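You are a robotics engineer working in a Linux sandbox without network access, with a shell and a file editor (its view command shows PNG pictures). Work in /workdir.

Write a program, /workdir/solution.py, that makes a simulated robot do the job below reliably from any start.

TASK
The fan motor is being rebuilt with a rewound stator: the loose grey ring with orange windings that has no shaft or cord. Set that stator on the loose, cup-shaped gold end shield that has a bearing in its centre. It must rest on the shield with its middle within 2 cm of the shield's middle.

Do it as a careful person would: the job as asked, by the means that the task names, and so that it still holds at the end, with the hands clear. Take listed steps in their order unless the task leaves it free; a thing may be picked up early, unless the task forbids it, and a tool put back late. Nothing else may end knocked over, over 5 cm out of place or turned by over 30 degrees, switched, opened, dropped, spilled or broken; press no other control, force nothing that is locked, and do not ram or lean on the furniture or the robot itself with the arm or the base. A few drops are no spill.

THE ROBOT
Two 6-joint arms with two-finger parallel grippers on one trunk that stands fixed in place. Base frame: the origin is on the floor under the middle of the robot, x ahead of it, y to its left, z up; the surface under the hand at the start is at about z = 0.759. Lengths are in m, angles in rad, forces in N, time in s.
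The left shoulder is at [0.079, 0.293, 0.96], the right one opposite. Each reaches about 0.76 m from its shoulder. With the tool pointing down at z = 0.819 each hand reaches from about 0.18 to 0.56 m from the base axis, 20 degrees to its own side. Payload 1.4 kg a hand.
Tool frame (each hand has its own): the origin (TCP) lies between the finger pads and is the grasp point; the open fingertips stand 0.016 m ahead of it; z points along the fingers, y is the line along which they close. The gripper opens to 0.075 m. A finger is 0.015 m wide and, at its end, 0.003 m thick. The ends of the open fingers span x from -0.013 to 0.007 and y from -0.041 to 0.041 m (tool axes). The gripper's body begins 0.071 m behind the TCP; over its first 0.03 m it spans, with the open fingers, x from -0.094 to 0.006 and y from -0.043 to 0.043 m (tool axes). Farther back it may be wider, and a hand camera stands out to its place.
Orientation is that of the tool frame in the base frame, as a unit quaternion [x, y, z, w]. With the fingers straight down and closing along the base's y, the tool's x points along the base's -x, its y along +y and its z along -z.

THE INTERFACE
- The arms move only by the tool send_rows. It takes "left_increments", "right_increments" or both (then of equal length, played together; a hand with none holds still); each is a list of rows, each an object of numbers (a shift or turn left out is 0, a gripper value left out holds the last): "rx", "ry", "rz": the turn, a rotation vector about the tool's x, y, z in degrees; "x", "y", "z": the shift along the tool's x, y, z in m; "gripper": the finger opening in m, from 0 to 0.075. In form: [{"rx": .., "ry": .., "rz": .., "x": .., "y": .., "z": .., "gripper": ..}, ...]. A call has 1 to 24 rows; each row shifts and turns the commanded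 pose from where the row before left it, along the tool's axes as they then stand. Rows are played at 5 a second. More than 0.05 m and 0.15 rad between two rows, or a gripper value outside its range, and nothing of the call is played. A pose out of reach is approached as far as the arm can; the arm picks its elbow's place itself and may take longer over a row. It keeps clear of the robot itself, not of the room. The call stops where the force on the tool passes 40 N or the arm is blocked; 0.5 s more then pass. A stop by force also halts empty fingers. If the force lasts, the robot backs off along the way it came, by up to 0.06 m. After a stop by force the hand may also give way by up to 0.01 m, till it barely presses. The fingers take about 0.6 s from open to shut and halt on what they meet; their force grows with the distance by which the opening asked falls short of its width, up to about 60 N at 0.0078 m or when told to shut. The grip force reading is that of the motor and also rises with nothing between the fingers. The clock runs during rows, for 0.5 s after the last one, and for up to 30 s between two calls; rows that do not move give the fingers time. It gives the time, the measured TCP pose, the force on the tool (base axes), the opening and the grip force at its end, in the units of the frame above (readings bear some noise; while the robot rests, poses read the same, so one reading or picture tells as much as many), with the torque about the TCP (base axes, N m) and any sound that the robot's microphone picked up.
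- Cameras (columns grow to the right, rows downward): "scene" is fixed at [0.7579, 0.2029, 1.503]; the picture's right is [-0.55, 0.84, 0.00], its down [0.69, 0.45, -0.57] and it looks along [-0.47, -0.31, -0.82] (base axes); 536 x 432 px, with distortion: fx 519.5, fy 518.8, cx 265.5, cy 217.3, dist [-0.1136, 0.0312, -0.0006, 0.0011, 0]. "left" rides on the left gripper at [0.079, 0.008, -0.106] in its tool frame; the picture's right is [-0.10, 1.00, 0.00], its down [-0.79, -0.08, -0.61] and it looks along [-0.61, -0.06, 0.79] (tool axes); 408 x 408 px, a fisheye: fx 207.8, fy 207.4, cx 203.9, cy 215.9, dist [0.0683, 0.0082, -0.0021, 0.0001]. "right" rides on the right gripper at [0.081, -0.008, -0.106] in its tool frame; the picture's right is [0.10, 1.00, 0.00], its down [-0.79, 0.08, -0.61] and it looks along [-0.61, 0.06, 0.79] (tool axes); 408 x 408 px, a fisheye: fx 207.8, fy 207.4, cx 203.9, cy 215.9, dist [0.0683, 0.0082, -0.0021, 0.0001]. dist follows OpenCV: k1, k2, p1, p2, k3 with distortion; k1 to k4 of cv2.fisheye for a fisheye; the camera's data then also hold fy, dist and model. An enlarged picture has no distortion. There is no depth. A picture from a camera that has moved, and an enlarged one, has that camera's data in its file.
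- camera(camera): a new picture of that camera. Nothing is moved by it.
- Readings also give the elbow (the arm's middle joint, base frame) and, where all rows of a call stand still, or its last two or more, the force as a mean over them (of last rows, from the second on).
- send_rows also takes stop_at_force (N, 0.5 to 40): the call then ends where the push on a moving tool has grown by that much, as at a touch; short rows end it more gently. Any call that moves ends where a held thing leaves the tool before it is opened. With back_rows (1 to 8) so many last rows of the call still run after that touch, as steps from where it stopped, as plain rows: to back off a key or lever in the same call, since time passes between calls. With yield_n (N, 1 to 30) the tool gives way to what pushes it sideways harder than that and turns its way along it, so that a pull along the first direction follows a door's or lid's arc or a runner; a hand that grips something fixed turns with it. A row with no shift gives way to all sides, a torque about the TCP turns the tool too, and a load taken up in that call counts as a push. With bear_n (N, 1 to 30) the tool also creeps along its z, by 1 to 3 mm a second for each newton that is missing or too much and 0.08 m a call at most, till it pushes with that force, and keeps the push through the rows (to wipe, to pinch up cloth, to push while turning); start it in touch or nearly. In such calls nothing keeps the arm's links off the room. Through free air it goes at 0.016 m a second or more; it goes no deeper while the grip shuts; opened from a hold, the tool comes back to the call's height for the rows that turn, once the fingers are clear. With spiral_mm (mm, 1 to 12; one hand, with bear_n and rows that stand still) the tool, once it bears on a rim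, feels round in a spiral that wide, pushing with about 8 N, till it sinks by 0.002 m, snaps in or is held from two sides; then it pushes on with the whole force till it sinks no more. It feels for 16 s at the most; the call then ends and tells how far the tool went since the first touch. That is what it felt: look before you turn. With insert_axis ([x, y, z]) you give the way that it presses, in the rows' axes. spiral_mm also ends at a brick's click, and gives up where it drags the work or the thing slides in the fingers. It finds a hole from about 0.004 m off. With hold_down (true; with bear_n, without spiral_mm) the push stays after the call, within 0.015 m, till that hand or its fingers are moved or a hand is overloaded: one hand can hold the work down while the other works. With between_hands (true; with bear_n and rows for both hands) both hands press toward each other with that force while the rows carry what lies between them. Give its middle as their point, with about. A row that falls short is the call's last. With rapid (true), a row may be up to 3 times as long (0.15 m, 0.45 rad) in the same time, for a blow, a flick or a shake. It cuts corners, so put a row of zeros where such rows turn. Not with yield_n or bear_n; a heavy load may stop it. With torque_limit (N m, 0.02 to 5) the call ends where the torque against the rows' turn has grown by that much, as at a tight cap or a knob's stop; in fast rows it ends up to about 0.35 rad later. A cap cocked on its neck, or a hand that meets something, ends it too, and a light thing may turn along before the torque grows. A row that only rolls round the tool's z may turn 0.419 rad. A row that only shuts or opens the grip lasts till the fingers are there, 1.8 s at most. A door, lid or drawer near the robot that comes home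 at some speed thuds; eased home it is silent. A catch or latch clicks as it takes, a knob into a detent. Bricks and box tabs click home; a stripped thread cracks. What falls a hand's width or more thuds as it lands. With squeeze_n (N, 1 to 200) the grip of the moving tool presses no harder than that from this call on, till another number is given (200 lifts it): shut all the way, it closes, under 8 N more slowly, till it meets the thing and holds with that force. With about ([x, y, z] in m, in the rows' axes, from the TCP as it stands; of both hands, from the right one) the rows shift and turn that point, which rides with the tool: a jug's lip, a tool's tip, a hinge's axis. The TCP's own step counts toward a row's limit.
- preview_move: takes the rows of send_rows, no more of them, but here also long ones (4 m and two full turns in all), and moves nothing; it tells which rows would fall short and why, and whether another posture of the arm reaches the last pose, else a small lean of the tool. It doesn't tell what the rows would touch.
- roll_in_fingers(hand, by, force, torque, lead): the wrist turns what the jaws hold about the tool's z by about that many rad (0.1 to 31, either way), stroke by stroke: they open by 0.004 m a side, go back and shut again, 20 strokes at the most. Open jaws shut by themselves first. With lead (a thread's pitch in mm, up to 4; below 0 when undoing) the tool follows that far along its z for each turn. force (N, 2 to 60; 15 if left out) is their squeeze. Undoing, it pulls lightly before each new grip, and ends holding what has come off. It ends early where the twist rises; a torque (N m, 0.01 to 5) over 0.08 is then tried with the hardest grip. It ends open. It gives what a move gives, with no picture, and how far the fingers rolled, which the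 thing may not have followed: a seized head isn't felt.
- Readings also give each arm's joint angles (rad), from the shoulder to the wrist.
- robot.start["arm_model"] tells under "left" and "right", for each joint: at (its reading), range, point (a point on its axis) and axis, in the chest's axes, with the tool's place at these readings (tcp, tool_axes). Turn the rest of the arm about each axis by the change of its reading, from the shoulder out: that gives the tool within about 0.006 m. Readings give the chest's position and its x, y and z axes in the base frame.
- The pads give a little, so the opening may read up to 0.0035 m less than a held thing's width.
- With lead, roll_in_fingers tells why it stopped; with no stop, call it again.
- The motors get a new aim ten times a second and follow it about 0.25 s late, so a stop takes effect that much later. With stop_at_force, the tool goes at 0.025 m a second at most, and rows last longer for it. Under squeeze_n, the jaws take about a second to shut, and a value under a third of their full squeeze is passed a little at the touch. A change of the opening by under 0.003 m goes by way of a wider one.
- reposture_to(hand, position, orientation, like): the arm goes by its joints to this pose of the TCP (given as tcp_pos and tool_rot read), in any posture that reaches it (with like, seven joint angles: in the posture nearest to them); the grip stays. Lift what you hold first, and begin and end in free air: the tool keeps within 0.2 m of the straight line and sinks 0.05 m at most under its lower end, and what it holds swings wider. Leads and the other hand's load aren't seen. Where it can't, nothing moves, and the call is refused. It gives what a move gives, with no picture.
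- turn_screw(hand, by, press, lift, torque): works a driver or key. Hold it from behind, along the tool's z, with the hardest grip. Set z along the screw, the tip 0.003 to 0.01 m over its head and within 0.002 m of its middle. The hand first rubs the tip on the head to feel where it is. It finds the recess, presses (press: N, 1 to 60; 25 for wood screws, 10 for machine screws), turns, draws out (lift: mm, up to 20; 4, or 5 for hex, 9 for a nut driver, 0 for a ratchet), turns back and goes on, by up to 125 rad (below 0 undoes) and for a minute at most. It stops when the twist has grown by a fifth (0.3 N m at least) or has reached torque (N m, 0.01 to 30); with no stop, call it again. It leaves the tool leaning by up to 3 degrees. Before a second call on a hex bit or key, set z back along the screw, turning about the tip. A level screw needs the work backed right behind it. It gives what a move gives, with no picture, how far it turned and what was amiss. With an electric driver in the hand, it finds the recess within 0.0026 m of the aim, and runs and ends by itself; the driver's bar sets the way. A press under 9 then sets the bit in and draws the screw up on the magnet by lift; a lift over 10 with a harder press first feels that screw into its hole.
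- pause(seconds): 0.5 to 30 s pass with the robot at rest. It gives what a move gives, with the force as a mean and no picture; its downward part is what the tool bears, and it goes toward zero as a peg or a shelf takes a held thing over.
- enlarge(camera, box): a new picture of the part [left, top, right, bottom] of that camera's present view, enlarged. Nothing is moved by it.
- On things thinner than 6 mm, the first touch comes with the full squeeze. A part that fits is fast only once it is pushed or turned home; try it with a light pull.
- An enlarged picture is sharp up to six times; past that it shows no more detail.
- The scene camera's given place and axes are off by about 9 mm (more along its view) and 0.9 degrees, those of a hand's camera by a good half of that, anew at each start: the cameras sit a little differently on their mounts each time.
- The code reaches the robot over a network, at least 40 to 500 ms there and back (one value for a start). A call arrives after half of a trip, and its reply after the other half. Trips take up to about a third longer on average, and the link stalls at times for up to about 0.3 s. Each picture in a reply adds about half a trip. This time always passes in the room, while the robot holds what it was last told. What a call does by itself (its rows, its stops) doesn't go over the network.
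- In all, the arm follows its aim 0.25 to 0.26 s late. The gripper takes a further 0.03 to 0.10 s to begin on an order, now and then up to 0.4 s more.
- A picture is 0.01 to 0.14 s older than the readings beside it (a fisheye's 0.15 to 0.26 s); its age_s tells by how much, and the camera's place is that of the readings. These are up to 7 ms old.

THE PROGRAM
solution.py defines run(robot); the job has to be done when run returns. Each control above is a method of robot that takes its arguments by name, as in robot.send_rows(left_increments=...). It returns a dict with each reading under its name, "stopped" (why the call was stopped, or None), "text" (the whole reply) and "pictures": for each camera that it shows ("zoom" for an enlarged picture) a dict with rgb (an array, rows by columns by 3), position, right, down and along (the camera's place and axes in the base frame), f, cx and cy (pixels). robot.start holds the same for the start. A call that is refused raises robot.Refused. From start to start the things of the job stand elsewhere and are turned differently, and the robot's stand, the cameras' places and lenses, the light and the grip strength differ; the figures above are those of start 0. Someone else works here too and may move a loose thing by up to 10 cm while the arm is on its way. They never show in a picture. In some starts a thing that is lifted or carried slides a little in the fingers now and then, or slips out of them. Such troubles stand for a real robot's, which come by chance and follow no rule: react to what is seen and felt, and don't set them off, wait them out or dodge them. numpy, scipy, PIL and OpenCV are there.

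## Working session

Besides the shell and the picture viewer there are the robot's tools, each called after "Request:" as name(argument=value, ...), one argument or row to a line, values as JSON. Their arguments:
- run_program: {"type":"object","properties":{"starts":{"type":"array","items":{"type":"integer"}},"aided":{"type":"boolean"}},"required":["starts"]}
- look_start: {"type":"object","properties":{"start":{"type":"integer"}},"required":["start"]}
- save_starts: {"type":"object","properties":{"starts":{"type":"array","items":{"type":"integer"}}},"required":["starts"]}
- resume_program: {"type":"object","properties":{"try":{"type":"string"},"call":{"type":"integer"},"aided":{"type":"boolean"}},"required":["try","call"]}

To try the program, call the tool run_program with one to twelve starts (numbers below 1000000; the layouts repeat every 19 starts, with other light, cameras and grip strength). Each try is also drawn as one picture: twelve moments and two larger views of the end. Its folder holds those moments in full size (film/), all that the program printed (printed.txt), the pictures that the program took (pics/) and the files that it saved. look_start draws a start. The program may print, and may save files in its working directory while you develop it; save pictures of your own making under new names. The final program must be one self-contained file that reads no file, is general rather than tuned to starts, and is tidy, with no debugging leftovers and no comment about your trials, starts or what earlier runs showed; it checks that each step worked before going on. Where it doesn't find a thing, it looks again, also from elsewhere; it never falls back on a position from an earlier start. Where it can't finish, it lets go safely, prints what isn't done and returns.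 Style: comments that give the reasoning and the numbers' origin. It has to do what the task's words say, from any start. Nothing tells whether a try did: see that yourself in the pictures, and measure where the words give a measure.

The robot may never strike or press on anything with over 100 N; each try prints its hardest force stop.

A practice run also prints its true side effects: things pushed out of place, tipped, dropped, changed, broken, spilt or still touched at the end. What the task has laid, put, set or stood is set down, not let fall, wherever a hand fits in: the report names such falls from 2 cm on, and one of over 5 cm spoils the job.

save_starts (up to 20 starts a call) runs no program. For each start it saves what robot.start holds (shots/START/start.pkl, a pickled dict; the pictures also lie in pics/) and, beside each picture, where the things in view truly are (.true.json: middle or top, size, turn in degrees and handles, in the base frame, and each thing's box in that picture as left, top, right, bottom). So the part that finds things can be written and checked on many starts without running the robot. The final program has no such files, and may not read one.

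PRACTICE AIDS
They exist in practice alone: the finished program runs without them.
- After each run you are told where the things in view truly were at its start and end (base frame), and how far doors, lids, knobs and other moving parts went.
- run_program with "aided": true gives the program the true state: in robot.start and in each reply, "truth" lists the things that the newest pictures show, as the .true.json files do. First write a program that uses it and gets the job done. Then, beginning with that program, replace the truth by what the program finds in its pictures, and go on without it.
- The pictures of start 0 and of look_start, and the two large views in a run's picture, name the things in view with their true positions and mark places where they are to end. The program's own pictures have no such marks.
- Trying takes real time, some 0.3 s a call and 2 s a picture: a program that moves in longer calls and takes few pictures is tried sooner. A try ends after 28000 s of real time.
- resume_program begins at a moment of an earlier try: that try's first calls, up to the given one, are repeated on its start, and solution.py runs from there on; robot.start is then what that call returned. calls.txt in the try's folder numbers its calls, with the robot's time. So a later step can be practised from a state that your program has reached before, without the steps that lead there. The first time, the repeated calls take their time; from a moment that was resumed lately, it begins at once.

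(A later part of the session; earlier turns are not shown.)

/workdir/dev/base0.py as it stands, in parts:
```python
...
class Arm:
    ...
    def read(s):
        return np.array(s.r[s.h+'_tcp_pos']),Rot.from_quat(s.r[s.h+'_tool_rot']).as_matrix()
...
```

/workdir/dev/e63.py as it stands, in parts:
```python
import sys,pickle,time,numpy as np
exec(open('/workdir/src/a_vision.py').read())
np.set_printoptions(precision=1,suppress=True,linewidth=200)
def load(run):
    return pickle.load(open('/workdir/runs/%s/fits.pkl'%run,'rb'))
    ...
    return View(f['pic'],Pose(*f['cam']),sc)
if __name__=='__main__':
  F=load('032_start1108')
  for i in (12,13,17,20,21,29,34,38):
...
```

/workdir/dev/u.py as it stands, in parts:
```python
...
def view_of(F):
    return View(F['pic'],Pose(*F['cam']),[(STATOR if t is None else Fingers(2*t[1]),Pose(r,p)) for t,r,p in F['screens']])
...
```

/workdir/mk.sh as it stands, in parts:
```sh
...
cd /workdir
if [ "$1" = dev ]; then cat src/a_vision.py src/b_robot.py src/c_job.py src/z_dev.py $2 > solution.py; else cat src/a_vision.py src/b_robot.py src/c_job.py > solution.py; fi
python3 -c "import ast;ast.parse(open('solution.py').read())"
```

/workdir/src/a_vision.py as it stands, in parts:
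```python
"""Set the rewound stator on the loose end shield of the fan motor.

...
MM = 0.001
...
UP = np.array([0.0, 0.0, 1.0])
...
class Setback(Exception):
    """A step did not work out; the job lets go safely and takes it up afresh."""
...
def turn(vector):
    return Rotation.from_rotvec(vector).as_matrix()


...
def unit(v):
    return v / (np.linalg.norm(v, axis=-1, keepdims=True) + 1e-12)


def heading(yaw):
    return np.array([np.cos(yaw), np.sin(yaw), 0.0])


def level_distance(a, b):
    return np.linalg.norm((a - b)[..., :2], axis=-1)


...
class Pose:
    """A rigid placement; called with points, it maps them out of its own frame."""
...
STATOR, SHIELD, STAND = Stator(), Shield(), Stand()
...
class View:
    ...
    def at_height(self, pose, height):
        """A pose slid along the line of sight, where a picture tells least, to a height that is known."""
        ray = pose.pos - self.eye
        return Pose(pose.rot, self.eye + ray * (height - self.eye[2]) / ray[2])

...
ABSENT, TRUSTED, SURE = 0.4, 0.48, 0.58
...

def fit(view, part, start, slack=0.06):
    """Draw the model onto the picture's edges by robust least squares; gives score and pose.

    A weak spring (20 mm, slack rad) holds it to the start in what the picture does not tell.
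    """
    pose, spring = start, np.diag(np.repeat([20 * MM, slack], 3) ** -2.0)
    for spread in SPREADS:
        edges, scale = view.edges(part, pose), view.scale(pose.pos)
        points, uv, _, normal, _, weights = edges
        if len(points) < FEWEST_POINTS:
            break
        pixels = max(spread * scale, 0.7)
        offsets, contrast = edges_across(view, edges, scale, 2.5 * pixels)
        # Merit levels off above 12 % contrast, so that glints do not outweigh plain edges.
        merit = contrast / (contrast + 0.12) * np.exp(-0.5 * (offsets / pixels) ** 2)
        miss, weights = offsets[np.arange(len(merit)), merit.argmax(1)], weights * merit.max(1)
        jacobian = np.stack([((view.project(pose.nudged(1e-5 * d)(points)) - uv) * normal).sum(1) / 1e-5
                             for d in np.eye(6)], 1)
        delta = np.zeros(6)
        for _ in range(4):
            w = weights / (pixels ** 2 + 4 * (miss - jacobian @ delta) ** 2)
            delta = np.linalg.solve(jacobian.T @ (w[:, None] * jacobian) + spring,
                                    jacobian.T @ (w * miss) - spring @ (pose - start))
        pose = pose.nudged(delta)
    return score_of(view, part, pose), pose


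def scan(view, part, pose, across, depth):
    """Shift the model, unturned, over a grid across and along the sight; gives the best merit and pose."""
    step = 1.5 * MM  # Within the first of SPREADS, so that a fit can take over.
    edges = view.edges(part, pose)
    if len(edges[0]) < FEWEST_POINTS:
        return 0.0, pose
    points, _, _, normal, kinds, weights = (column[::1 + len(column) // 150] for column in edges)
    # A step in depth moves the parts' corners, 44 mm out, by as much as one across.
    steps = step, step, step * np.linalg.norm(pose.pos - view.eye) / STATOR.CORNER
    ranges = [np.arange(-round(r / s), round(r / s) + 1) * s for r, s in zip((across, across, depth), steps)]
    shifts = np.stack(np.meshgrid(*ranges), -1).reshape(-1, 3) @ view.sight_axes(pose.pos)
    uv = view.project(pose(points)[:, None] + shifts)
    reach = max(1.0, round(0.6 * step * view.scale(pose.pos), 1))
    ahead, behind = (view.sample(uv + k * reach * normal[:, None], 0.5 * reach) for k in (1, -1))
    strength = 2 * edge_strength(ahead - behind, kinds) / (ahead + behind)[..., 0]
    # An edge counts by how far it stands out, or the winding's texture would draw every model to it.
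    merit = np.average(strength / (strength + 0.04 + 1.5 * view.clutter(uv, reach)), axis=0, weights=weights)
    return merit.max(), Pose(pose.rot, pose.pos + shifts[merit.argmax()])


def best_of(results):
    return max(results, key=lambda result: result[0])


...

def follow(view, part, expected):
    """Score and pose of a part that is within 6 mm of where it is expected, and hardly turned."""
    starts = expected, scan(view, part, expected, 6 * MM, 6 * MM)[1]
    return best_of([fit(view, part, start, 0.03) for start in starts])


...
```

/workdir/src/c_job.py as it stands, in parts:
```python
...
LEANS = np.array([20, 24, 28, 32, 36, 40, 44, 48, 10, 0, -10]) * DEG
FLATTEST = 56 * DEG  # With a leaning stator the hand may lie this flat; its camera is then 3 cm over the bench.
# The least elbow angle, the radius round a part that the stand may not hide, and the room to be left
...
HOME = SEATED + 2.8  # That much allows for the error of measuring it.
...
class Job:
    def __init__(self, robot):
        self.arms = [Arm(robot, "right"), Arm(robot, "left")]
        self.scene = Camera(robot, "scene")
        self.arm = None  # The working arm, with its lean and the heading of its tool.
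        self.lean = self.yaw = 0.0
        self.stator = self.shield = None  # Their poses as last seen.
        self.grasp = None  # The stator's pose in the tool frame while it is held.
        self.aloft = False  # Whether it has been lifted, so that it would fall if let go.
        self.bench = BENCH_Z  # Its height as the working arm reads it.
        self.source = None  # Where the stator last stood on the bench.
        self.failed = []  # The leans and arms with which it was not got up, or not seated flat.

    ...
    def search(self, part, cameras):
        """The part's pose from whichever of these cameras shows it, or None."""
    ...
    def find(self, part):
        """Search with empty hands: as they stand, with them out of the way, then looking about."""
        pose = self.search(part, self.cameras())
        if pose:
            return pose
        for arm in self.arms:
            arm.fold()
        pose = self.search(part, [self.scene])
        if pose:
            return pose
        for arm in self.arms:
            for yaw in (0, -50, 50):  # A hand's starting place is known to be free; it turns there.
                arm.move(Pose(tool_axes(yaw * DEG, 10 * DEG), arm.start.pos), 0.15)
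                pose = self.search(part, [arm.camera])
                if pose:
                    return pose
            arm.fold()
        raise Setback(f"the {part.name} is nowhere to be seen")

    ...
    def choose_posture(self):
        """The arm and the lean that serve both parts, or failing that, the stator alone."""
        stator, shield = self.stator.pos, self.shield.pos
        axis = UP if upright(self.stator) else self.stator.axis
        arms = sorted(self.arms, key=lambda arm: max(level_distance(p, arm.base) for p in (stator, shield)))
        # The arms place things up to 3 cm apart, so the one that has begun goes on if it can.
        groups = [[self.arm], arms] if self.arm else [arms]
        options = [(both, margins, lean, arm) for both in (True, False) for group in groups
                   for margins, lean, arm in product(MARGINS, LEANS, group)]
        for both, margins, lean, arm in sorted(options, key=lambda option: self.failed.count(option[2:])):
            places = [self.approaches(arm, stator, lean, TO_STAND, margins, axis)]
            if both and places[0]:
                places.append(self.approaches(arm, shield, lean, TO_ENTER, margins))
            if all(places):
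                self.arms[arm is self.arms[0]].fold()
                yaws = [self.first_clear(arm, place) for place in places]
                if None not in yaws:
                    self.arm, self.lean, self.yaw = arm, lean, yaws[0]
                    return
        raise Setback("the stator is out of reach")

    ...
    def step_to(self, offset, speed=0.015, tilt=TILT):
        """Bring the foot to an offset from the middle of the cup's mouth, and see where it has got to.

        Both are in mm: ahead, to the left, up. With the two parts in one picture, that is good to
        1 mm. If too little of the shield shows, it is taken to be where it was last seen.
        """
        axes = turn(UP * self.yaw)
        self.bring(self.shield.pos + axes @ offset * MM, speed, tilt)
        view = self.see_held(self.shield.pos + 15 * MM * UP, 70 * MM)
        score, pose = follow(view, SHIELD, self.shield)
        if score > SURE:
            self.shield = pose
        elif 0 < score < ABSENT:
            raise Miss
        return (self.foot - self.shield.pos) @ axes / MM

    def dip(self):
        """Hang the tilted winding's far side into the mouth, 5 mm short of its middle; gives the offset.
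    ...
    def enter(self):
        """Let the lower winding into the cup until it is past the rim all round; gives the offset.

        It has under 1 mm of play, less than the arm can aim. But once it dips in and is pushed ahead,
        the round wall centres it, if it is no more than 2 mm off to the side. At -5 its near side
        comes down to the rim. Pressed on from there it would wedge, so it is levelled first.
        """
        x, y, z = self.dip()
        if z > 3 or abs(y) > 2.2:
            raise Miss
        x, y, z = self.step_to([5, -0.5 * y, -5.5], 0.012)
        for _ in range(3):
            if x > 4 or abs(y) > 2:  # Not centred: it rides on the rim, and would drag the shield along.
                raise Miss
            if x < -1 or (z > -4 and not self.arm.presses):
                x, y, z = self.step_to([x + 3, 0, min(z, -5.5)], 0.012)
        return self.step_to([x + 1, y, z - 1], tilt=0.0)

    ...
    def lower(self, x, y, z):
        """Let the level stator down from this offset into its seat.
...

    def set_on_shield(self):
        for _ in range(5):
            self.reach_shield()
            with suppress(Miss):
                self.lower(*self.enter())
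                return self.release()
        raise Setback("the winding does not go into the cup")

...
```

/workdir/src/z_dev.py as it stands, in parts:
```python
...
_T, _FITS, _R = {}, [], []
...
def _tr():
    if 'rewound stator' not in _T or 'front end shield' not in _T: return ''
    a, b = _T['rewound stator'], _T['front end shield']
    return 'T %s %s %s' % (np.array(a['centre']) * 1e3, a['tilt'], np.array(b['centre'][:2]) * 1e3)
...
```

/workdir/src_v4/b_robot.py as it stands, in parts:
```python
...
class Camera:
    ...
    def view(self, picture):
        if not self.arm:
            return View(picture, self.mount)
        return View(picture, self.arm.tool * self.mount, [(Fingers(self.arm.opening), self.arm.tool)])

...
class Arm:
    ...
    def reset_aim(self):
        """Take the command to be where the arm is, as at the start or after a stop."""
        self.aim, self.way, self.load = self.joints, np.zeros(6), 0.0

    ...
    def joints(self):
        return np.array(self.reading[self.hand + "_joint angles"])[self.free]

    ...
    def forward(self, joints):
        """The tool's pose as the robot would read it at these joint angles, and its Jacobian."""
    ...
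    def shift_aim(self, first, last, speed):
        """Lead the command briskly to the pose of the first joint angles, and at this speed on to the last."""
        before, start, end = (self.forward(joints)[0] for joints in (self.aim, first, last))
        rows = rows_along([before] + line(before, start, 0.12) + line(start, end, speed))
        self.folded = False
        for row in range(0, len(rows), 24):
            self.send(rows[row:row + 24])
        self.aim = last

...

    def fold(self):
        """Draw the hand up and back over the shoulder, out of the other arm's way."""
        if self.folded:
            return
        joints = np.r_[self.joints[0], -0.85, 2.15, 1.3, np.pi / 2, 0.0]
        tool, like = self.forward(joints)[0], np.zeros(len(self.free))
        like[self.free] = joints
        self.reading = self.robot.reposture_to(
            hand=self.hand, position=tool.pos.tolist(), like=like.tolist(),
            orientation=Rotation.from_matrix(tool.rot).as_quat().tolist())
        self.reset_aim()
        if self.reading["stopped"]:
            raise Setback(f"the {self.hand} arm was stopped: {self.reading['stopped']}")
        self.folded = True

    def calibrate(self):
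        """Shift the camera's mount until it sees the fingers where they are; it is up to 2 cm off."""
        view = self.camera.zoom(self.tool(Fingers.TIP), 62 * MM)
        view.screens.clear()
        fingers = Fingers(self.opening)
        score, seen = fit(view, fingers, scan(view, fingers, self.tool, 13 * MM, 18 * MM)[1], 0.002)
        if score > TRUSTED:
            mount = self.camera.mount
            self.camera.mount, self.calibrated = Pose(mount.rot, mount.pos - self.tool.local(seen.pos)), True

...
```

```bash
cd /workdir; for r in 1128 1108; do echo == $r; sed -n '/TEST/,$p' runs/033_start$r/log.txt | grep -E '^(step_to|enter|Setb|heading|choose)|shield' | sed -E 's/moved \[[^]]*\]//; s/cpu [0-9.]+//; s/elbow.*//; s/ +/ /g' | awk '/follow shield/{s=$4; n=split($0,a,"["); t=a[n]; next} /^step_to/{print $0, s, t; next} {print substr($0,1,110)}'; done | cut -c1-125
```

```text
== 1128
Setback: the stator is not in the fingers.
choose_posture right lean 0 yaw 44
heading_for 32
 #18 locate shield 0.72 at [ 256.3 -179.4 784.3] tilt 1 t 163 T [ 290. -149. 826.] 1 [ 259. -176.]
step_to [-5. 0. 15.] -> [-4.7 0. 17.3] true [-3.4 2.8 16. ] F [1.2, 1.0, -4.1]  0.42  259. -176.]
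step_to [-5. 0. 0.] -> [-3.2 2.7 -0.2] true [-3.4 2.8 0. ] F [0.5, 0.0, -0.2]  0.82  259. -176.]
step_to [-4. 0. -0.2] -> [-4.7 0.8 2.7] true [-4.1 0.5 -1. ] F [-3.2, 0.5, -1.9]  0.83  259. -176.]
step_to [-4.7 0. -1.3] -> [-4.7 -0.7 1.6] true [-3.7 -0.8 -2. ] F [0.1, 0.6, 1.0]  0.81  259. -176.]
step_to [ 5. 0.4 -5.5] -> [-0.2 -0.2 -5.4] true [-0.8 0.6 -5. ] F [-2.1, -1.2, 2.3]  0.75  260. -176.]
step_to [ 0.8 -0.2 -6.4] -> [-4.6 -0.8 0.3] true [-1.2 0. -5. ] F [2.4, 1.4, 3.8]  0.63  259. -177.]
enter False in lower
heading_for 31
 #34 locate shield 0.28 at [ 293. -151.1 749.3] tilt 5 t 203 T [ 294. -154. 825.] 1 [ 295. -154.]
 #35 locate shield 0.54 at [ 317.1 -159.6 789. ] tilt 1 t 203 T [ 294. -154. 825.] 1 [ 304. -153.]
heading_for 29
 #37 locate shield 0.73 at [ 302.5 -154.3 781.5] tilt 1 t 217 T [ 350. -134. 824.] 1 [ 304. -153.]
step_to [-5. 0. 15.] -> [-5.7 3.2 14.5] true [-6.2 2.8 15. ] F [1.4, 1.0, -3.9]  0.70  304. -153.]
step_to [-5.7 0. 14.5] -> [-4.3 0.4 14.3] true [-4.6 -0.4 15. ] F [3.5, 2.8, -3.1]  0.68  304. -153.]
step_to [-5. 0. 0.] -> [-4.2 -0.5 0.4] true [-4.2 -0.4 1. ] F [0.5, 0.5, -1.6]  0.70  304. -153.]
step_to [ 5. 0.3 -5.5] -> [-0.2 -0.1 -5. ] true [ 0.4 0.3 -4. ] F [-2.1, -1.3, -3.2]  0.70  308. -152.]
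step_to [ 0.8 -0.1 -6. ] -> [ 0.5 -0.3 -4. ] true [-0.9 -0.9 -3. ] F [2.6, 0.5, -4.3]  0.65  309. -151.]
step_to [ -2. -0.3 -10. ] -> [-0.3 -0. -9.5] true [-1.3 0.5 -9. ] F [0.1, 0.4, -1.6]  0.73  309. -152.]
step_to [ -0.3 -0. -15.5] -> [ -0.6 0.5 -16. ] true [ -0.9 0.5 -16. ] F [0.3, -1.1, -2.4]  0.00  308. -152.]
step_to [ -0.6 0.5 -19. ] -> [ -0.6 0.4 -16.3] true [ -0.9 0.5 -16. ] F [0.2, -0.5, 0.1]  0.00  308. -152.]
enter True
Done: the stator rests in the end shield, 1 mm off its middle.
== 1108
Setback: the stator is not in the fingers.
choose_posture right lean -10 yaw 24
heading_for 25
 #18 locate shield 0.75 at [ 269.8 -205.1 785.2] tilt 0 t 160 T [ 307. -182. 823.] 1 [ 271. -203.]
step_to [-5. 0. 15.] -> [-5.4 1.4 15.4] true [-5.9 1.3 15. ] F [0.3, -0.1, -2.6]  0.87  271. -203.]
step_to [-5. 0. 0.] -> [-4.8 -0.7 0.7] true [-5.9 -1. 0. ] F [0.1, -0.5, -1.2]  0.86  271. -203.]
step_to [ 5. 0.4 -5.5] -> [ 0.5 0.3 -5.4] true [-0. 0.5 -5. ] F [-3.4, -2.3, -1.8]  0.86  272. -203.]
step_to [ 1.5 0.3 -6.4] -> [ 1.7 -0.1 -7.5] true [ 1.3 0.5 -7. ] F [3.1, 1.1, -4.3]  0.89  274. -202.]
step_to [ -0.8 -0.1 -13.5] -> [ 0.7 -0. -11.6] true [ -0.4 0. -12. ] F [0.0, -0.4, -1.0]  0.87  274. -202.]
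step_to [ 0.7 -0. -17.6] -> [ 0.3 1. -16. ] true [ -0.5 1.3 -16. ] F [-3.0, -1.8, -0.6]  0.86  274. -202.]
step_to [ 0.3 1. -19. ] -> [ 0.7 0.7 -16.6] true [ 0.4 0.9 -16. ] F [1.3, 0.4, 3.1]  0.85  274. -202.]
enter True
Done: the stator rests in the end shield, 1 mm off its middle.
```

```bash
cd /workdir; sed -n '/dropped at/,$p' runs/033_start1134/log.txt | grep -E 'locate stator|choose|Setb' | sed -E 's/moved \[[^]]*\]//; s/ T .*//; s/ +/ /g' > /tmp/l.txt; head -14 /tmp/l.txt | cut -c1-100; echo ...; tail -14 /tmp/l.txt | cut -c1-100; python3 dev/show.py 2>&1 | tail -1; cat dev/show.py
```

```text
Setback: the stator is not in the fingers.
 #12 locate stator 0.42 at [535.5 52.2 800.7] tilt 38 cpu 9.1 t 70
 #13 locate stator 0.45 at [528.1 46.2 788.7] tilt 17 cpu 10.1 t 82
 #14 locate stator 0.45 at [807.7 298.7 789.1] tilt 26 cpu 7.3 t 94
 #15 locate stator 0.36 at [424.5 110.3 762. ] tilt 28 cpu 8.3 t 94
 #16 locate stator 0.41 at [479.4 114.8 836.1] tilt 42 cpu 8.7 t 94
 #17 locate stator 0.40 at [534.8 53. 800. ] tilt 39 cpu 7.6 t 121
 #18 locate stator 0.35 at [411.8 113. 767. ] tilt 2 cpu 9.1 t 121
 #19 locate stator 0.41 at [428.3 155.4 746.2] tilt 39 cpu 8.3 t 121
 #20 locate stator 0.35 at [543.4 39.5 765.3] tilt 40 cpu 8.6 t 121
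 #21 locate stator 0.54 at [467.3 42.6 813.4] tilt 41 cpu 8.5 t 162
choose_posture left lean 36 yaw -32
 #22 locate stator 0.39 at [504. 77.6 814.5] tilt 24 cpu 15.7 t 180
 #23 locate stator 0.39 at [535. 52.9 800.8] tilt 39 cpu 7.6 t 180
...
choose_posture left lean 40 yaw -33
Setback: the left arm did not get through (stopped in row 11 (left hand): the force on the tool pass
 #487 locate stator 0.40 at [535. 52.9 800.4] tilt 40 cpu 7.6 t 5330
 #488 locate stator 0.54 at [477.9 507.3 814. ] tilt 38 cpu 8.1 t 5341
 #489 locate stator 0.45 at [194.1 711.5 755.5] tilt 37 cpu 7.3 t 5351
 #490 locate stator 0.45 at [537.5 540.1 757.6] tilt 41 cpu 8.4 t 5360
 #491 locate stator 0.36 at [414.3 111.4 771.1] tilt 1 cpu 7.9 t 5360
 #492 locate stator 0.40 at [535.1 52.8 801. ] tilt 40 cpu 9.2 t 5378
 #493 locate stator 0.36 at [415.5 110.7 772.9] tilt 1 cpu 9.5 t 5378
 #494 locate stator 0.42 at [430.5 153.4 748.2] tilt 40 cpu 9.1 t 5378
 #495 locate stator 0.35 at [543.2 39.8 765.2] tilt 40 cpu 9.1 t 5378
 #496 locate stator 0.48 at [462.1 63.4 825.3] tilt 39 cpu 10.4 t 5422
choose_posture left lean 32 yaw -30
Setback: the left arm did not get through (stopped in row 6 (left hand): the force on the tool passe
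IndexError: list index out of range
from u import *
# show.py size cols run:idx,idx ...
sz=int(sys.argv[1]); ims=[]
for a in sys.argv[3:]:
    r,ids=a.split(':'); F=pickle.load(open('/workdir/runs/%s/fits.pkl'%r,'rb'))
    ims+=[draw(view_of(F[int(i)]),[(part_of(F[int(i)]),Pose(*F[int(i)]['pose']))],'%s #%s %.2f'%(r[9:],i,F[int(i)]['score']),sz) for i in ids.split(',')]
sheet(ims,int(sys.argv[2]))
```

View /workdir/runs/033_start1134/film.png

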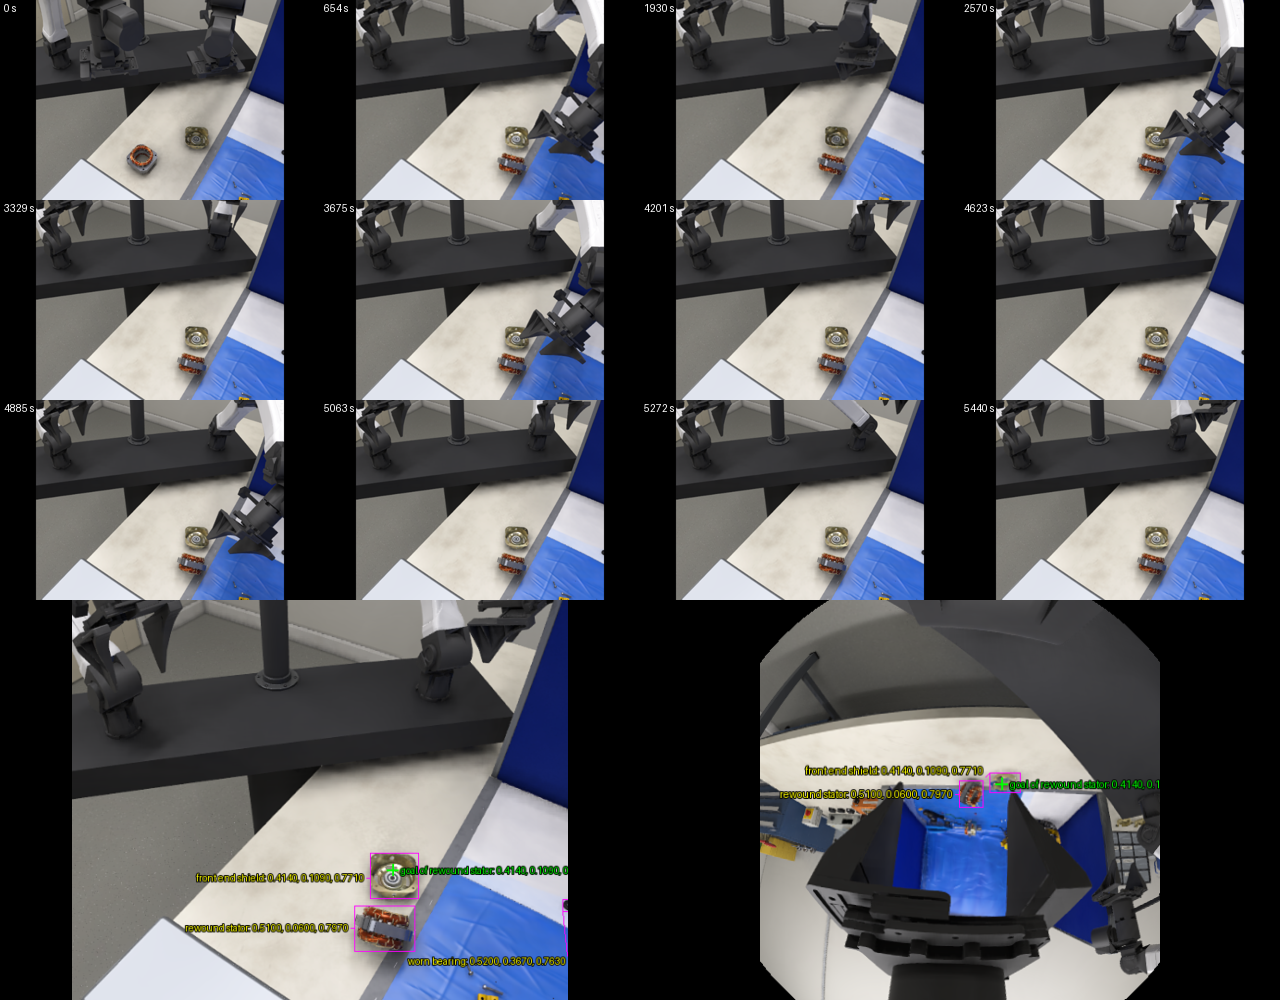

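```bash
cd /workdir; grep -E '#(1[89]|2[0-9]|3[0-5]) |see_held' runs/033_start1128/log.txt | sed -n '/#18 /,/#35 /p' | sed -E 's/cpu [0-9.]+//; s/ +/ /g' | cut -c1-140; python3 dev/show.py 400 3 033_start1128:20,22,24,26,30,32; grep 'locate stator' runs/033_start1134/log.txt | sed -n '4,$p' | awk '{print $4}' | sort -n | tail -8 | tr '\n' ' '; python3 - <<'E'
import pickle,numpy as np
np.set_printoptions(precision=3,suppress=True)
L=open('/workdir/runs/033_start1134/log.txt').read().splitlines()
for i,l in enumerate(L):
    if l.startswith('STOPPED'): print(*[x[:110] for x in L[i-3:i]],sep='\n')
M=pickle.load(open('/workdir/runs/033_start1134/moves.pkl','rb'))
for m in M[-4:]: print(m['ctx'][:3],m['hand'],m['tool0'],m['tool1'],m['q1'])
E
```

```text
 #18 locate shield 0.72 at [ 256.3 -179.4 784.3] moved [-0.4 -1.5 -3.5] tilt 1 t 163 T [ 290. -149. 826.] 1 [ 259. -176.]
 #19 track stator 0.72 at [ 255.1 -181.3 824.6] moved [ 0.1 0.1 -0. ] tilt 8 t 168 T [ 257. -174. 822.] 7 [ 259. -176.]
see_held off [1. 0. 1.4] turned 0.2 opening 61.1
 #20 follow shield 0.42 at [ 256.6 -181.3 786. ] moved [ 0.1 -0.9 1.5] tilt 0 t 168 T [ 257. -174. 822.] 7 [ 259. -176.]
 #21 track stator 0.69 at [ 255.3 -180.6 807.7] moved [0. 0. 0.1] tilt 8 t 172 T [ 257. -174. 806.] 7 [ 259. -176.]
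see_held off [1. 0. 1.3] turned 0.3 opening 61.1
 #22 follow shield 0.82 at [ 256.8 -182.7 785.1] moved [ 0.4 -2.3 0.5] tilt 0 t 172 T [ 257. -174. 806.] 7 [ 259. -176.]
 #23 track stator 0.68 at [ 257. -182.9 807.6] moved [-0. -0. -0.1] tilt 8 t 175 T [ 258. -176. 805.] 8 [ 259. -176.]
see_held off [1. 0. 1.4] turned 0.3 opening 61.1
 #24 follow shield 0.83 at [ 258.8 -182.8 782.2] moved [ 1.9 -0.1 -2.9] tilt 0 t 175 T [ 258. -176. 805.] 8 [ 259. -176.]
 #25 track stator 0.69 at [ 257.7 -184.1 806.6] moved [-0. -0. 0.1] tilt 8 t 178 T [ 259. -177. 804.] 8 [ 259. -176.]
see_held off [1.1 0. 1.3] turned 0.3 opening 61.1
 #26 follow shield 0.81 at [ 258.6 -182.7 782.2] moved [-0.2 0.2 -0. ] tilt 0 t 178 T [ 259. -177. 804.] 8 [ 259. -176.]
 #27 track stator 0.66 at [ 260.8 -180.1 803.8] moved [-0. 0. -0.] tilt 9 t 182 T [ 262. -174. 801.] 9 [ 260. -176.]
see_held off [1. 0. 1.3] turned 0.2 opening 61.1
 #28 follow shield 0.75 at [ 257.7 -181.7 786.5] moved [-0.9 1. 4.3] tilt 1 t 182 T [ 262. -174. 801.] 9 [ 260. -176.]
 #29 track stator 0.70 at [ 257.9 -182.1 804.3] moved [-0.8 -0.4 0.4] tilt 3 t 185 T [ 259. -177. 804.] 3 [ 259. -177.]
see_held off [1.2 0.1 0.8] turned 2.5 opening 61.1
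 #30 follow shield 0.63 at [ 260.4 -179.7 781. ] moved [ 2.7 2. -5.5] tilt 1 t 185 T [ 259. -177. 804.] 3 [ 259. -177.]
 #31 track stator 0.69 at [ 260.4 -180.9 797.6] moved [-2. -1.3 0.8] tilt 6 t 189 T [ 261. -175. 799.] 6 [ 260. -177.]
see_held off [1.3 0.1 0.2] turned 10.5 opening 61.1
 #32 follow shield 0.27 at [ 259.6 -179.4 782.7] moved [-0.8 0.3 1.7] tilt 1 t 189 T [ 261. -175. 799.] 6 [ 260. -177.]
 #33 track stator 0.72 at [ 293.5 -159.1 822. ] moved [ 0. -0. -0.1] tilt 0 t 203 T [ 294. -154. 825.] 1 [ 295. -154.]
see_held off [1.3 0.1 0.3] turned 10.7 opening 61.1
 #34 locate shield 0.28 at [ 293. -151.1 749.3] moved [ 32.5 28.6 -31.7] tilt 5 t 203 T [ 294. -154. 825.] 1 [ 295. -154.]
 #35 locate shield 0.54 at [ 317.1 -159.6 789. ] moved [-10.9 -3.6 6. ] tilt 1 t 203 T [ 294. -154. 825.] 1 [ 304. -153.]
0.56 0.56 0.57 0.57 0.57 0.57 0.57 0.58    #485 locate stator 0.35 at [531.5  48.7 741.9] moved [-27.5  12.7 -40.1] tilt 40 cpu 9.1 t 5272 T [510.  60
   #486 locate stator 0.57 at [461.3  39.9 816.9] moved [-37.7 -32.1  34.9] tilt 41 cpu 10.4 t 5312 T [510.  6
choose_posture left lean 40 yaw -33
   #495 locate stator 0.35 at [543.2  39.8 765.2] moved [-15.8   3.8 -16.8] tilt 40 cpu 9.1 t 5378 T [510.  60
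   #496 locate stator 0.48 at [462.1  63.4 825.3] moved [-54.9 -17.6  43.3] tilt 39 cpu 10.4 t 5422 T [510.  6
choose_posture left lean 32 yaw -30
['move', 'find', 'attempt'] right [ 0.168 -0.227  1.031] [ 0.307 -0.121  0.993] [0.602 0.127 1.62  1.244 1.672 0.585]
['relax', 'release', 'recover'] left [0.127 0.368 1.004] [0.133 0.362 1.004] [-0.372 -0.881  2.227  1.499  1.979  1.04 ]
['move', 'find', 'attempt'] right [ 0.167 -0.227  1.031] [ 0.313 -0.123  0.996] [0.588 0.14  1.597 1.253 1.67  0.581]
['relax', 'release', 'recover'] left [0.152 0.347 1.022] [0.164 0.344 1.022] [-0.162 -0.745  2.119  1.429  1.822  0.367]
```

View /workdir/dev/a.png

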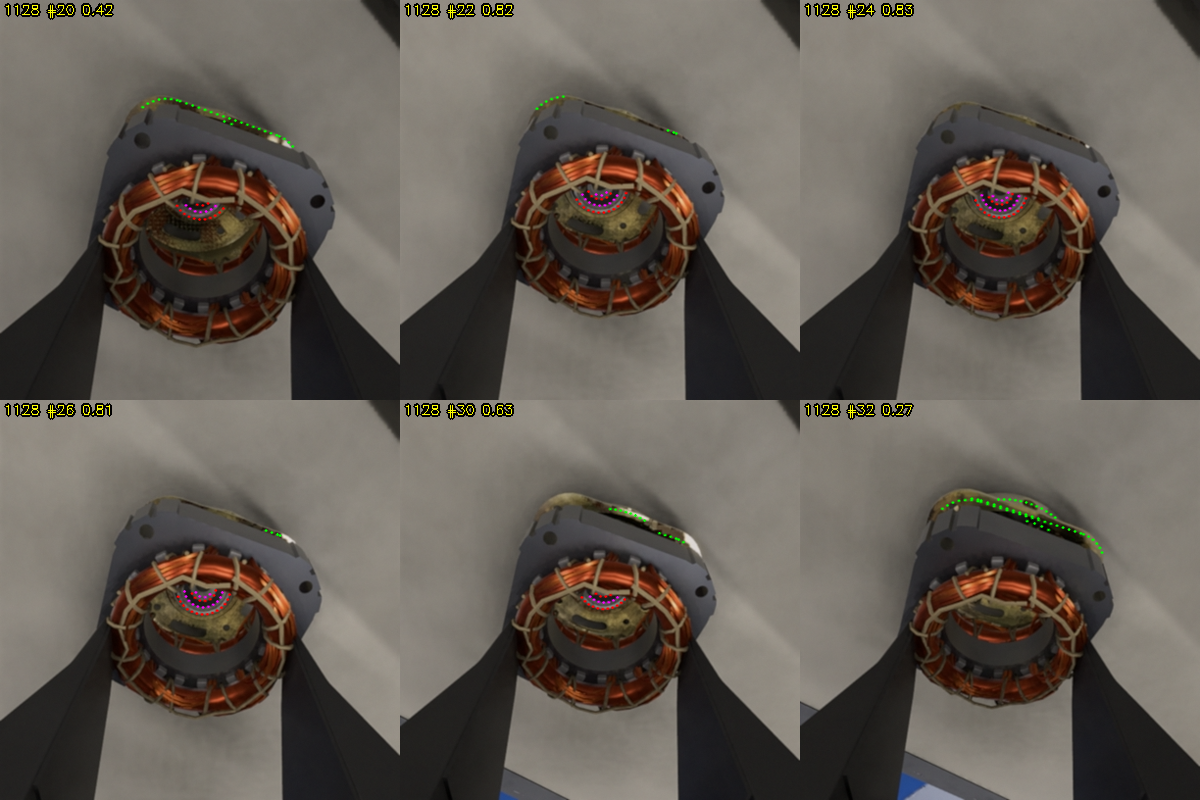

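```bash
cd /workdir/dev; cat > e64.py <<'E'
from u import *
import re,multiprocessing as mp,inspect
src=open('/workdir/src/a_vision.py').read()
f=src[src.index('def fit(view'):src.index('def scan(')].replace('def fit(view, part, start, slack=0.06)','def fit2(view, part, start, slack=0.06, rise=20*MM)').replace('np.diag(np.repeat([20 * MM, slack], 3) ** -2.0)','np.diag(np.array([20*MM,20*MM,rise,slack,slack,slack]) ** -2.0)')
exec(f)
def fol(view,e,rise):
    if rise is None: return follow(view,SHIELD,e)
    starts=e,view.at_height(scan(view,SHIELD,e,6*MM,0)[1],e.pos[2])
    return best_of([fit2(view,SHIELD,s,.03,rise) for s in starts])
V=[None,20*MM,1*MM,.5*MM,.25*MM]
def one(d):
    F=pickle.load(open(d+'/fits.pkl','rb')); log=open(d+'/log.txt').read()
    out=[]; cur=None
    for i,f in enumerate(F):
        if f['tag']!='follow' or f['part']=='stator':
            if f['part']!='stator': cur=None
            continue
        v=view_of(f)
        if cur is None: cur=[Pose(*f['guess'])]*len(V)
        st=Pose(*F[i-1]['pose']); a,b=f['truth']['rewound stator'],f['truth']['front end shield']
        lean=float(re.findall(r'lean (-?\d+)',log[:log.index('#%d follow'%i)])[-1])
        true=np.array(a['centre'])-b['centre']-[0,0,.012]; h=unit((st.pos-v.eye)*[1,1,0]); ax=np.array([h,np.cross(UP,h),UP])
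        row=[]
        for k,r in enumerate(V):
            s,p=fol(v,cur[k],r)
            if s>SURE: cur[k]=p
            row.append(np.r_[ax@(st.pos-cur[k].pos-true)*1e3,s])
        out.append((d.split('/')[-1],i,lean,np.array(row)))
    return out
if __name__=='__main__':
    D=[d for d in sorted(glob.glob('/workdir/runs/02[3459]_*')+glob.glob('/workdir/runs/03[123]_*')) if not d.endswith(('033_start1134','032_start1108'))]
    with mp.Pool(8) as P: R=sum(P.map(one,D),[])
    pickle.dump(R,open('e64.pkl','wb'))
    L=np.array([r[2] for r in R]); E=np.array([r[3] for r in R]); np.set_printoptions(precision=2)
    for name,m in (('lean<=10',L<=10),('lean>10',L>10)):
        print(name,m.sum())
        for k,r in enumerate(V): e=E[m,k]; print('  ',r,'mean',e[:,:3].mean(0),'sd',e[:,:3].std(0),'max',abs(e[:,:3]).max(0),'score<.58',(e[:,3]<.58).sum(),'0<s<.4',((e[:,3]<.4)&(e[:,3]>0)).sum())
E
nproc; time OMP_NUM_THREADS=1 python3 e64.py; grep -h 'stator' ../runs/03[23]_*/log.txt | grep -E 'locate|track' | python3 -c "
import sys,re,numpy as np
S=[]
for l in sys.stdin:
    m=re.search(r'(\w+) stator ([\d.]+) at \[(.*?)\].*tilt (\d+) .* T \[(.*?)\] (\d+)',l)
    if m and 11<int(m[6])<60 and abs(int(m[4])-int(m[6]))<5 and np.linalg.norm(np.array(m[3].split(),float)-np.array(m[5].split(),float))<30 and m[1]=='locate': S.append(float(m[2]))
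print(sorted(S))"
```

```text
2
lean<=10 39
   None mean [0.21 0.01 0.39] sd [0.92 0.79 1.39] max [3.46 2.71 5.3 ] score<.58 4 0<s<.4 1
   0.02 mean [0.22 0.01 0.35] sd [0.91 0.79 1.36] max [3.4  2.71 5.17] score<.58 4 0<s<.4 1
   0.001 mean [ 0.48  0.01 -0.11] sd [0.51 0.76 1.06] max [1.29 2.71 3.25] score<.58 2 0<s<.4 0
   0.0005 mean [ 0.46  0.   -0.1 ] sd [0.52 0.79 1.14] max [1.23 2.71 3.15] score<.58 3 0<s<.4 0
   0.00025 mean [ 0.47  0.01 -0.11] sd [0.52 0.75 1.18] max [1.24 2.71 3.03] score<.58 2 0<s<.4 0
lean>10 725
   None mean [ 0.48 -0.28 -0.52] sd [2.75 4.54 1.05] max [50.48 75.37  4.73] score<.58 40 0<s<.4 4
   0.02 mean [ 0.57 -0.31 -0.49] sd [2.83 4.54 1.09] max [50.48 75.37  4.72] score<.58 58 0<s<.4 14
   0.001 mean [ 0.7  -0.34 -0.64] sd [2.84 4.55 1.01] max [50.48 75.37  3.94] score<.58 67 0<s<.4 15
   0.0005 mean [ 0.95 -0.34 -0.96] sd [2.88 4.56 1.09] max [50.48 75.37  4.03] score<.58 91 0<s<.4 15
   0.00025 mean [ 1.1  -0.35 -1.25] sd [2.88 4.57 1.14] max [50.48 75.37  4.38] score<.58 119 0<s<.4 7
[0.46, 0.51, 0.52, 0.53, 0.56, 0.57, 0.57, 0.59, 0.59, 0.61, 0.63, 0.63, 0.63, 0.65, 0.65, 0.65, 0.65, 0.66, 0.66, 0.66, 0.67, 0.67, 0.67, 0.67, 0.68, 0.68, 0.68, 0.69, 0.69, 0.7, 0.7, 0.7, 0.7, 0.72, 0.72, 0.73]
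real	4m9.010s
user	7m59.070s
sys	0m5.546s
```

```bash
cd /workdir/dev; python3 - <<'E'
s=open('e64.py').read()
s=s.replace("slack=0.06, rise=20*MM)')","slack=0.06, rise=20*MM, anchor=None)').replace('spring @ (pose - start)','spring @ (pose - anchor)')")
s=s.replace("view.at_height(scan(view,SHIELD,e,6*MM,0)[1],e.pos[2])","scan(view,SHIELD,e,6*MM,6*MM)[1]").replace("s,.03,rise)","s,.03,rise,e)")
s=s.replace("V=[None,20*MM,1*MM,.5*MM,.25*MM]","V=[None,2*MM,1.4*MM,1*MM]").replace("'032_start1108')","'032_start1108','1102','1110','1112')").replace("Pool(8)","Pool(2)")
open('e64.py','w').write(s)
E
time OMP_NUM_THREADS=1 python3 e64.py
```

```text
lean<=10 39
   None mean [0.21 0.01 0.39] sd [0.92 0.79 1.39] max [3.46 2.71 5.3 ] score<.58 4 0<s<.4 1
   0.002 mean [ 0.5   0.   -0.11] sd [0.47 0.75 0.97] max [1.34 2.71 3.24] score<.58 2 0<s<.4 0
   0.0014 mean [ 0.49  0.   -0.11] sd [0.49 0.76 1.01] max [1.33 2.71 3.35] score<.58 2 0<s<.4 0
   0.001 mean [ 0.48  0.01 -0.11] sd [0.51 0.76 1.06] max [1.29 2.71 3.26] score<.58 2 0<s<.4 0
lean>10 691
   None mean [ 0.63  0.   -0.51] sd [0.98 0.53 1.07] max [7.09 3.55 4.73] score<.58 37 0<s<.4 1
   0.002 mean [ 0.72 -0.03 -0.6 ] sd [0.93 0.57 0.96] max [7.1  4.57 4.  ] score<.58 44 0<s<.4 1
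   0.0014 mean [ 0.74 -0.02 -0.62] sd [0.95 0.58 0.96] max [7.12 4.57 3.97] score<.58 47 0<s<.4 1
   0.001 mean [ 0.78 -0.03 -0.65] sd [0.99 0.6  1.02] max [7.12 4.57 3.96] score<.58 54 0<s<.4 1
real	2m44.638s
user	5m9.525s
sys	0m4.325s
```

```bash
cd /workdir; grep -h 'stator' runs/03[23]_*/log.txt | grep -E 'locate|track' | python3 -c "
import sys,re,numpy as np
S=[];Fa=[]
for l in sys.stdin:
    m=re.search(r'(\w+) stator ([\d.]+) at \[(.*?)\].*tilt (\d+) .* T \[(.*?)\] (\d+) \[(.*?)\]',l)
    if not m: continue
    p,t,sh=(np.array(m[k].split(),float) for k in (3,5,7))
    good=abs(int(m[4])-int(m[6]))<6 and np.linalg.norm(p-t)<35
    if good and 11<int(m[6])<60 and float(m[2])<.62: S.append((int(m[4]),float(m[2]),m[1][0]))
    if not good and float(m[2])>.48 and int(m[6])>11: Fa.append((int(m[4]),float(m[2]),int(np.linalg.norm(p[:2]-sh))//10*10))
print(sorted(S)); print(sorted(set(Fa)))"
```

```text
[(16, 0.59, 'l'), (18, 0.51, 'l'), (22, 0.57, 'l'), (22, 0.59, 'l'), (25, 0.61, 'l'), (27, 0.53, 'l'), (27, 0.6, 't'), (28, 0.46, 'l'), (30, 0.52, 'l'), (32, 0.56, 'l'), (33, 0.55, 't'), (33, 0.57, 'l'), (33, 0.57, 't'), (33, 0.59, 't'), (33, 0.6, 't')]
[(1, 0.49, 510), (1, 0.5, 510), (16, 0.51, 280), (16, 0.54, 450), (16, 0.56, 300), (17, 0.51, 70), (17, 0.52, 70), (18, 0.52, 70), (20, 0.49, 60), (20, 0.5, 60), (28, 0.5, 470), (28, 0.5, 480), (28, 0.51, 510), (29, 0.49, 390), (29, 0.49, 520), (29, 0.52, 380), (29, 0.52, 390), (31, 0.56, 350), (36, 0.52, 240), (37, 0.5, 60), (37, 0.5, 70), (37, 0.51, 60), (37, 0.52, 60), (38, 0.5, 60), (38, 0.5, 370), (38, 0.51, 60), (38, 0.54, 50), (38, 0.54, 400), (38, 0.55, 240), (39, 0.49, 60), (39, 0.49, 70), (39, 0.49, 460), (39, 0.5, 50), (39, 0.5, 90), (39, 0.51, 60), (39, 0.51, 250), (39, 0.51, 340), (39, 0.52, 540), (39, 0.53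, 240), (39, 0.54, 240), (39, 0.55, 230), (39, 0.55, 240), (39, 0.57, 230), (39, 0.57, 240), (40, 0.51, 90), (40, 0.52, 80), (40, 0.58, 80), (41, 0.51, 80), (41, 0.53, 80), (41, 0.54, 80), (41, 0.55, 80), (41, 0.56, 80), (41, 0.57, 80), (42, 0.51, 460)]
```

```bash
cd /workdir; python3 - <<'E'
def sub(s,a,b):
    assert s.count(a)==1,(s.count(a),a); return s.replace(a,b)
p='src/a_vision.py'; s=open(p).read()
s=sub(s,'''def fit(view, part, start, slack=0.06):
    """Draw the model onto the picture's edges by robust least squares; gives score and pose.

    A weak spring (20 mm, slack rad) holds it to the start in what the picture does not tell.
    """
    pose, spring = start, np.diag(np.repeat([20 * MM, slack], 3) ** -2.0)
''','''def fit(view, part, start, slack=0.06, rise=20 * MM, anchor=None):
    """Draw the model onto the picture's edges by robust least squares; gives score and pose.

    In what the picture does not tell, a weak spring holds it to the anchor, or else to the start:
    it gives 20 mm on the level, rise in height and slack (rad) in its turn.
    """
    pose, anchor = start, anchor or start
    spring = np.diag(np.array([20 * MM, 20 * MM, rise, slack, slack, slack]) ** -2.0)
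''')
s=sub(s,"spring @ (pose - start))","spring @ (pose - anchor))")
s=sub(s,"def follow(view, part, expected):","def follow(view, part, expected, rise=20 * MM):")
s=sub(s,"fit(view, part, start, 0.03) for","fit(view, part, start, 0.03, rise, expected) for")
open(p,'w').write(s)

p='src/b_robot.py'; s=open(p).read()
a=s.index("    def fold(self):"); b=s.index("    def calibrate(self):")
s=s[:a]+'''    def swing_to(self, joints):
        tool, like = self.forward(joints)[0], np.zeros(len(self.free))
        like[self.free] = joints
        self.reading = self.robot.reposture_to(
            hand=self.hand, position=tool.pos.tolist(), like=like.tolist(),
            orientation=Rotation.from_matrix(tool.rot).as_quat().tolist())
        self.reset_aim()
        if self.reading["stopped"]:
            raise Setback(f"the {self.hand} arm was stopped: {self.reading['stopped']}")

    def fold(self):
        """Draw the hand up and back over the shoulder, out of the other arm's way."""
        if not self.folded:
            self.swing_to(np.r_[self.joints[0], -0.85, 2.15, 1.3, np.pi / 2, 0.0])
            self.folded = True

    def unfold(self):
        """Go back to the starting posture by the joints: a hand that turned while folded would meet its arm."""
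        if self.folded:
            self.swing_to(self.home)
            self.folded = False

'''+s[b:]
s=sub(s,'''        self.folded = False
        for row in''','''        for row in''')
open(p,'w').write(s)

p='src/c_job.py'; s=open(p).read()
s=sub(s,'''        for arm in self.arms:
            for yaw in (0, -50, 50):''','''        for arm in self.arms:
            arm.unfold()
            for yaw in (0, -50, 50):''')
s=sub(s,'''                self.arms[arm is self.arms[0]].fold()
''','''                self.arms[arm is self.arms[0]].fold()
                arm.unfold()
''')
s=sub(s,'''        1 mm. If too little of the shield shows, it is taken to be where it was last seen.
''','''        1 mm. A mere sliver of the shield does not tell its height, so that is held to the 2 mm by
        which the arm's readings wander; if even less shows, it is taken to be where it was last seen.
''')
s=sub(s,"follow(view, SHIELD, self.shield)","follow(view, SHIELD, self.shield, 2 * MM)")
s=sub(s,'''        elif 0 < score < ABSENT:
            raise Miss
''','''        elif 0 < score < ABSENT and offset[2] >= 0:  # It has been taken away while the stator was above it.
            raise Miss
''')
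s=sub(s,'''        x, y, z = self.dip()
''','''        x, y, z = self.dip()
        self.untouched = self.untouched or self.shield
''')
s=sub(s,'''        self.failed = []''','''        self.untouched = None  # The shield's pose before the stator first met it.
        self.failed = []''')
s=sub(s,'''    def set_on_shield(self):''','''    def slide_back(self):
        """If misses have shoved the shield by half of the 5 cm allowed, draw it back with the seated stator."""
        if level_distance(self.shield.pos, self.untouched.pos) > 25 * MM:
            self.shield = Pose(self.shield.rot, np.r_[self.untouched.pos[:2], self.shield.pos[2]])
            self.lower(*self.step_to([0, 0, HOME], tilt=0.0))

    def set_on_shield(self):''')
s=sub(s,'''                self.lower(*self.enter())
''','''                self.lower(*self.enter())
                self.slide_back()
''')
s=sub(s,"its camera is then 3 cm over the bench","its camera is then 37 mm over the bench")
s=sub(s,"  # With a leaning stator the hand may lie this flat; its camera is then 37 mm over the bench.","  # At a leaning stator the hand may lie this flat, its camera 37 mm over the bench.")
open(p,'w').write(s)
E
cat > src/x_shove.py <<'E'

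# start with both arms folded; shove the shield once by 45 mm and enter anew
_back = Job.slide_back
def _shove(self):
    if _T.get('shoved'): return _back(self)
    _T['shoved'] = True
    rng = np.random.default_rng(int(self.scene.lens['rgb'].sum()))
    d = heading(self.yaw + rng.uniform(-1.2, 1.2)) * .045
    self.shield = Pose(self.shield.rot, self.shield.pos + d); self.step_to([0, 0, HOME], tilt=0.)
    print('TEST shoved', _tr()); raise Miss
Job.slide_back = _shove
_att = Job.attempt
def _folded(self):
    if not _T.get('f'):
        _T['f'] = True
        for a in self.arms: a.fold()
    return _att(self)
Job.attempt = _folded
E
./mk.sh dev src/x_shove.py; python3 -c "print([(s,s%19) for s in (1147,1166,1185,1149,1142,1156)])"
```

```text
[(1147, 7), (1166, 7), (1185, 7), (1149, 9), (1142, 2), (1156, 16)]
```

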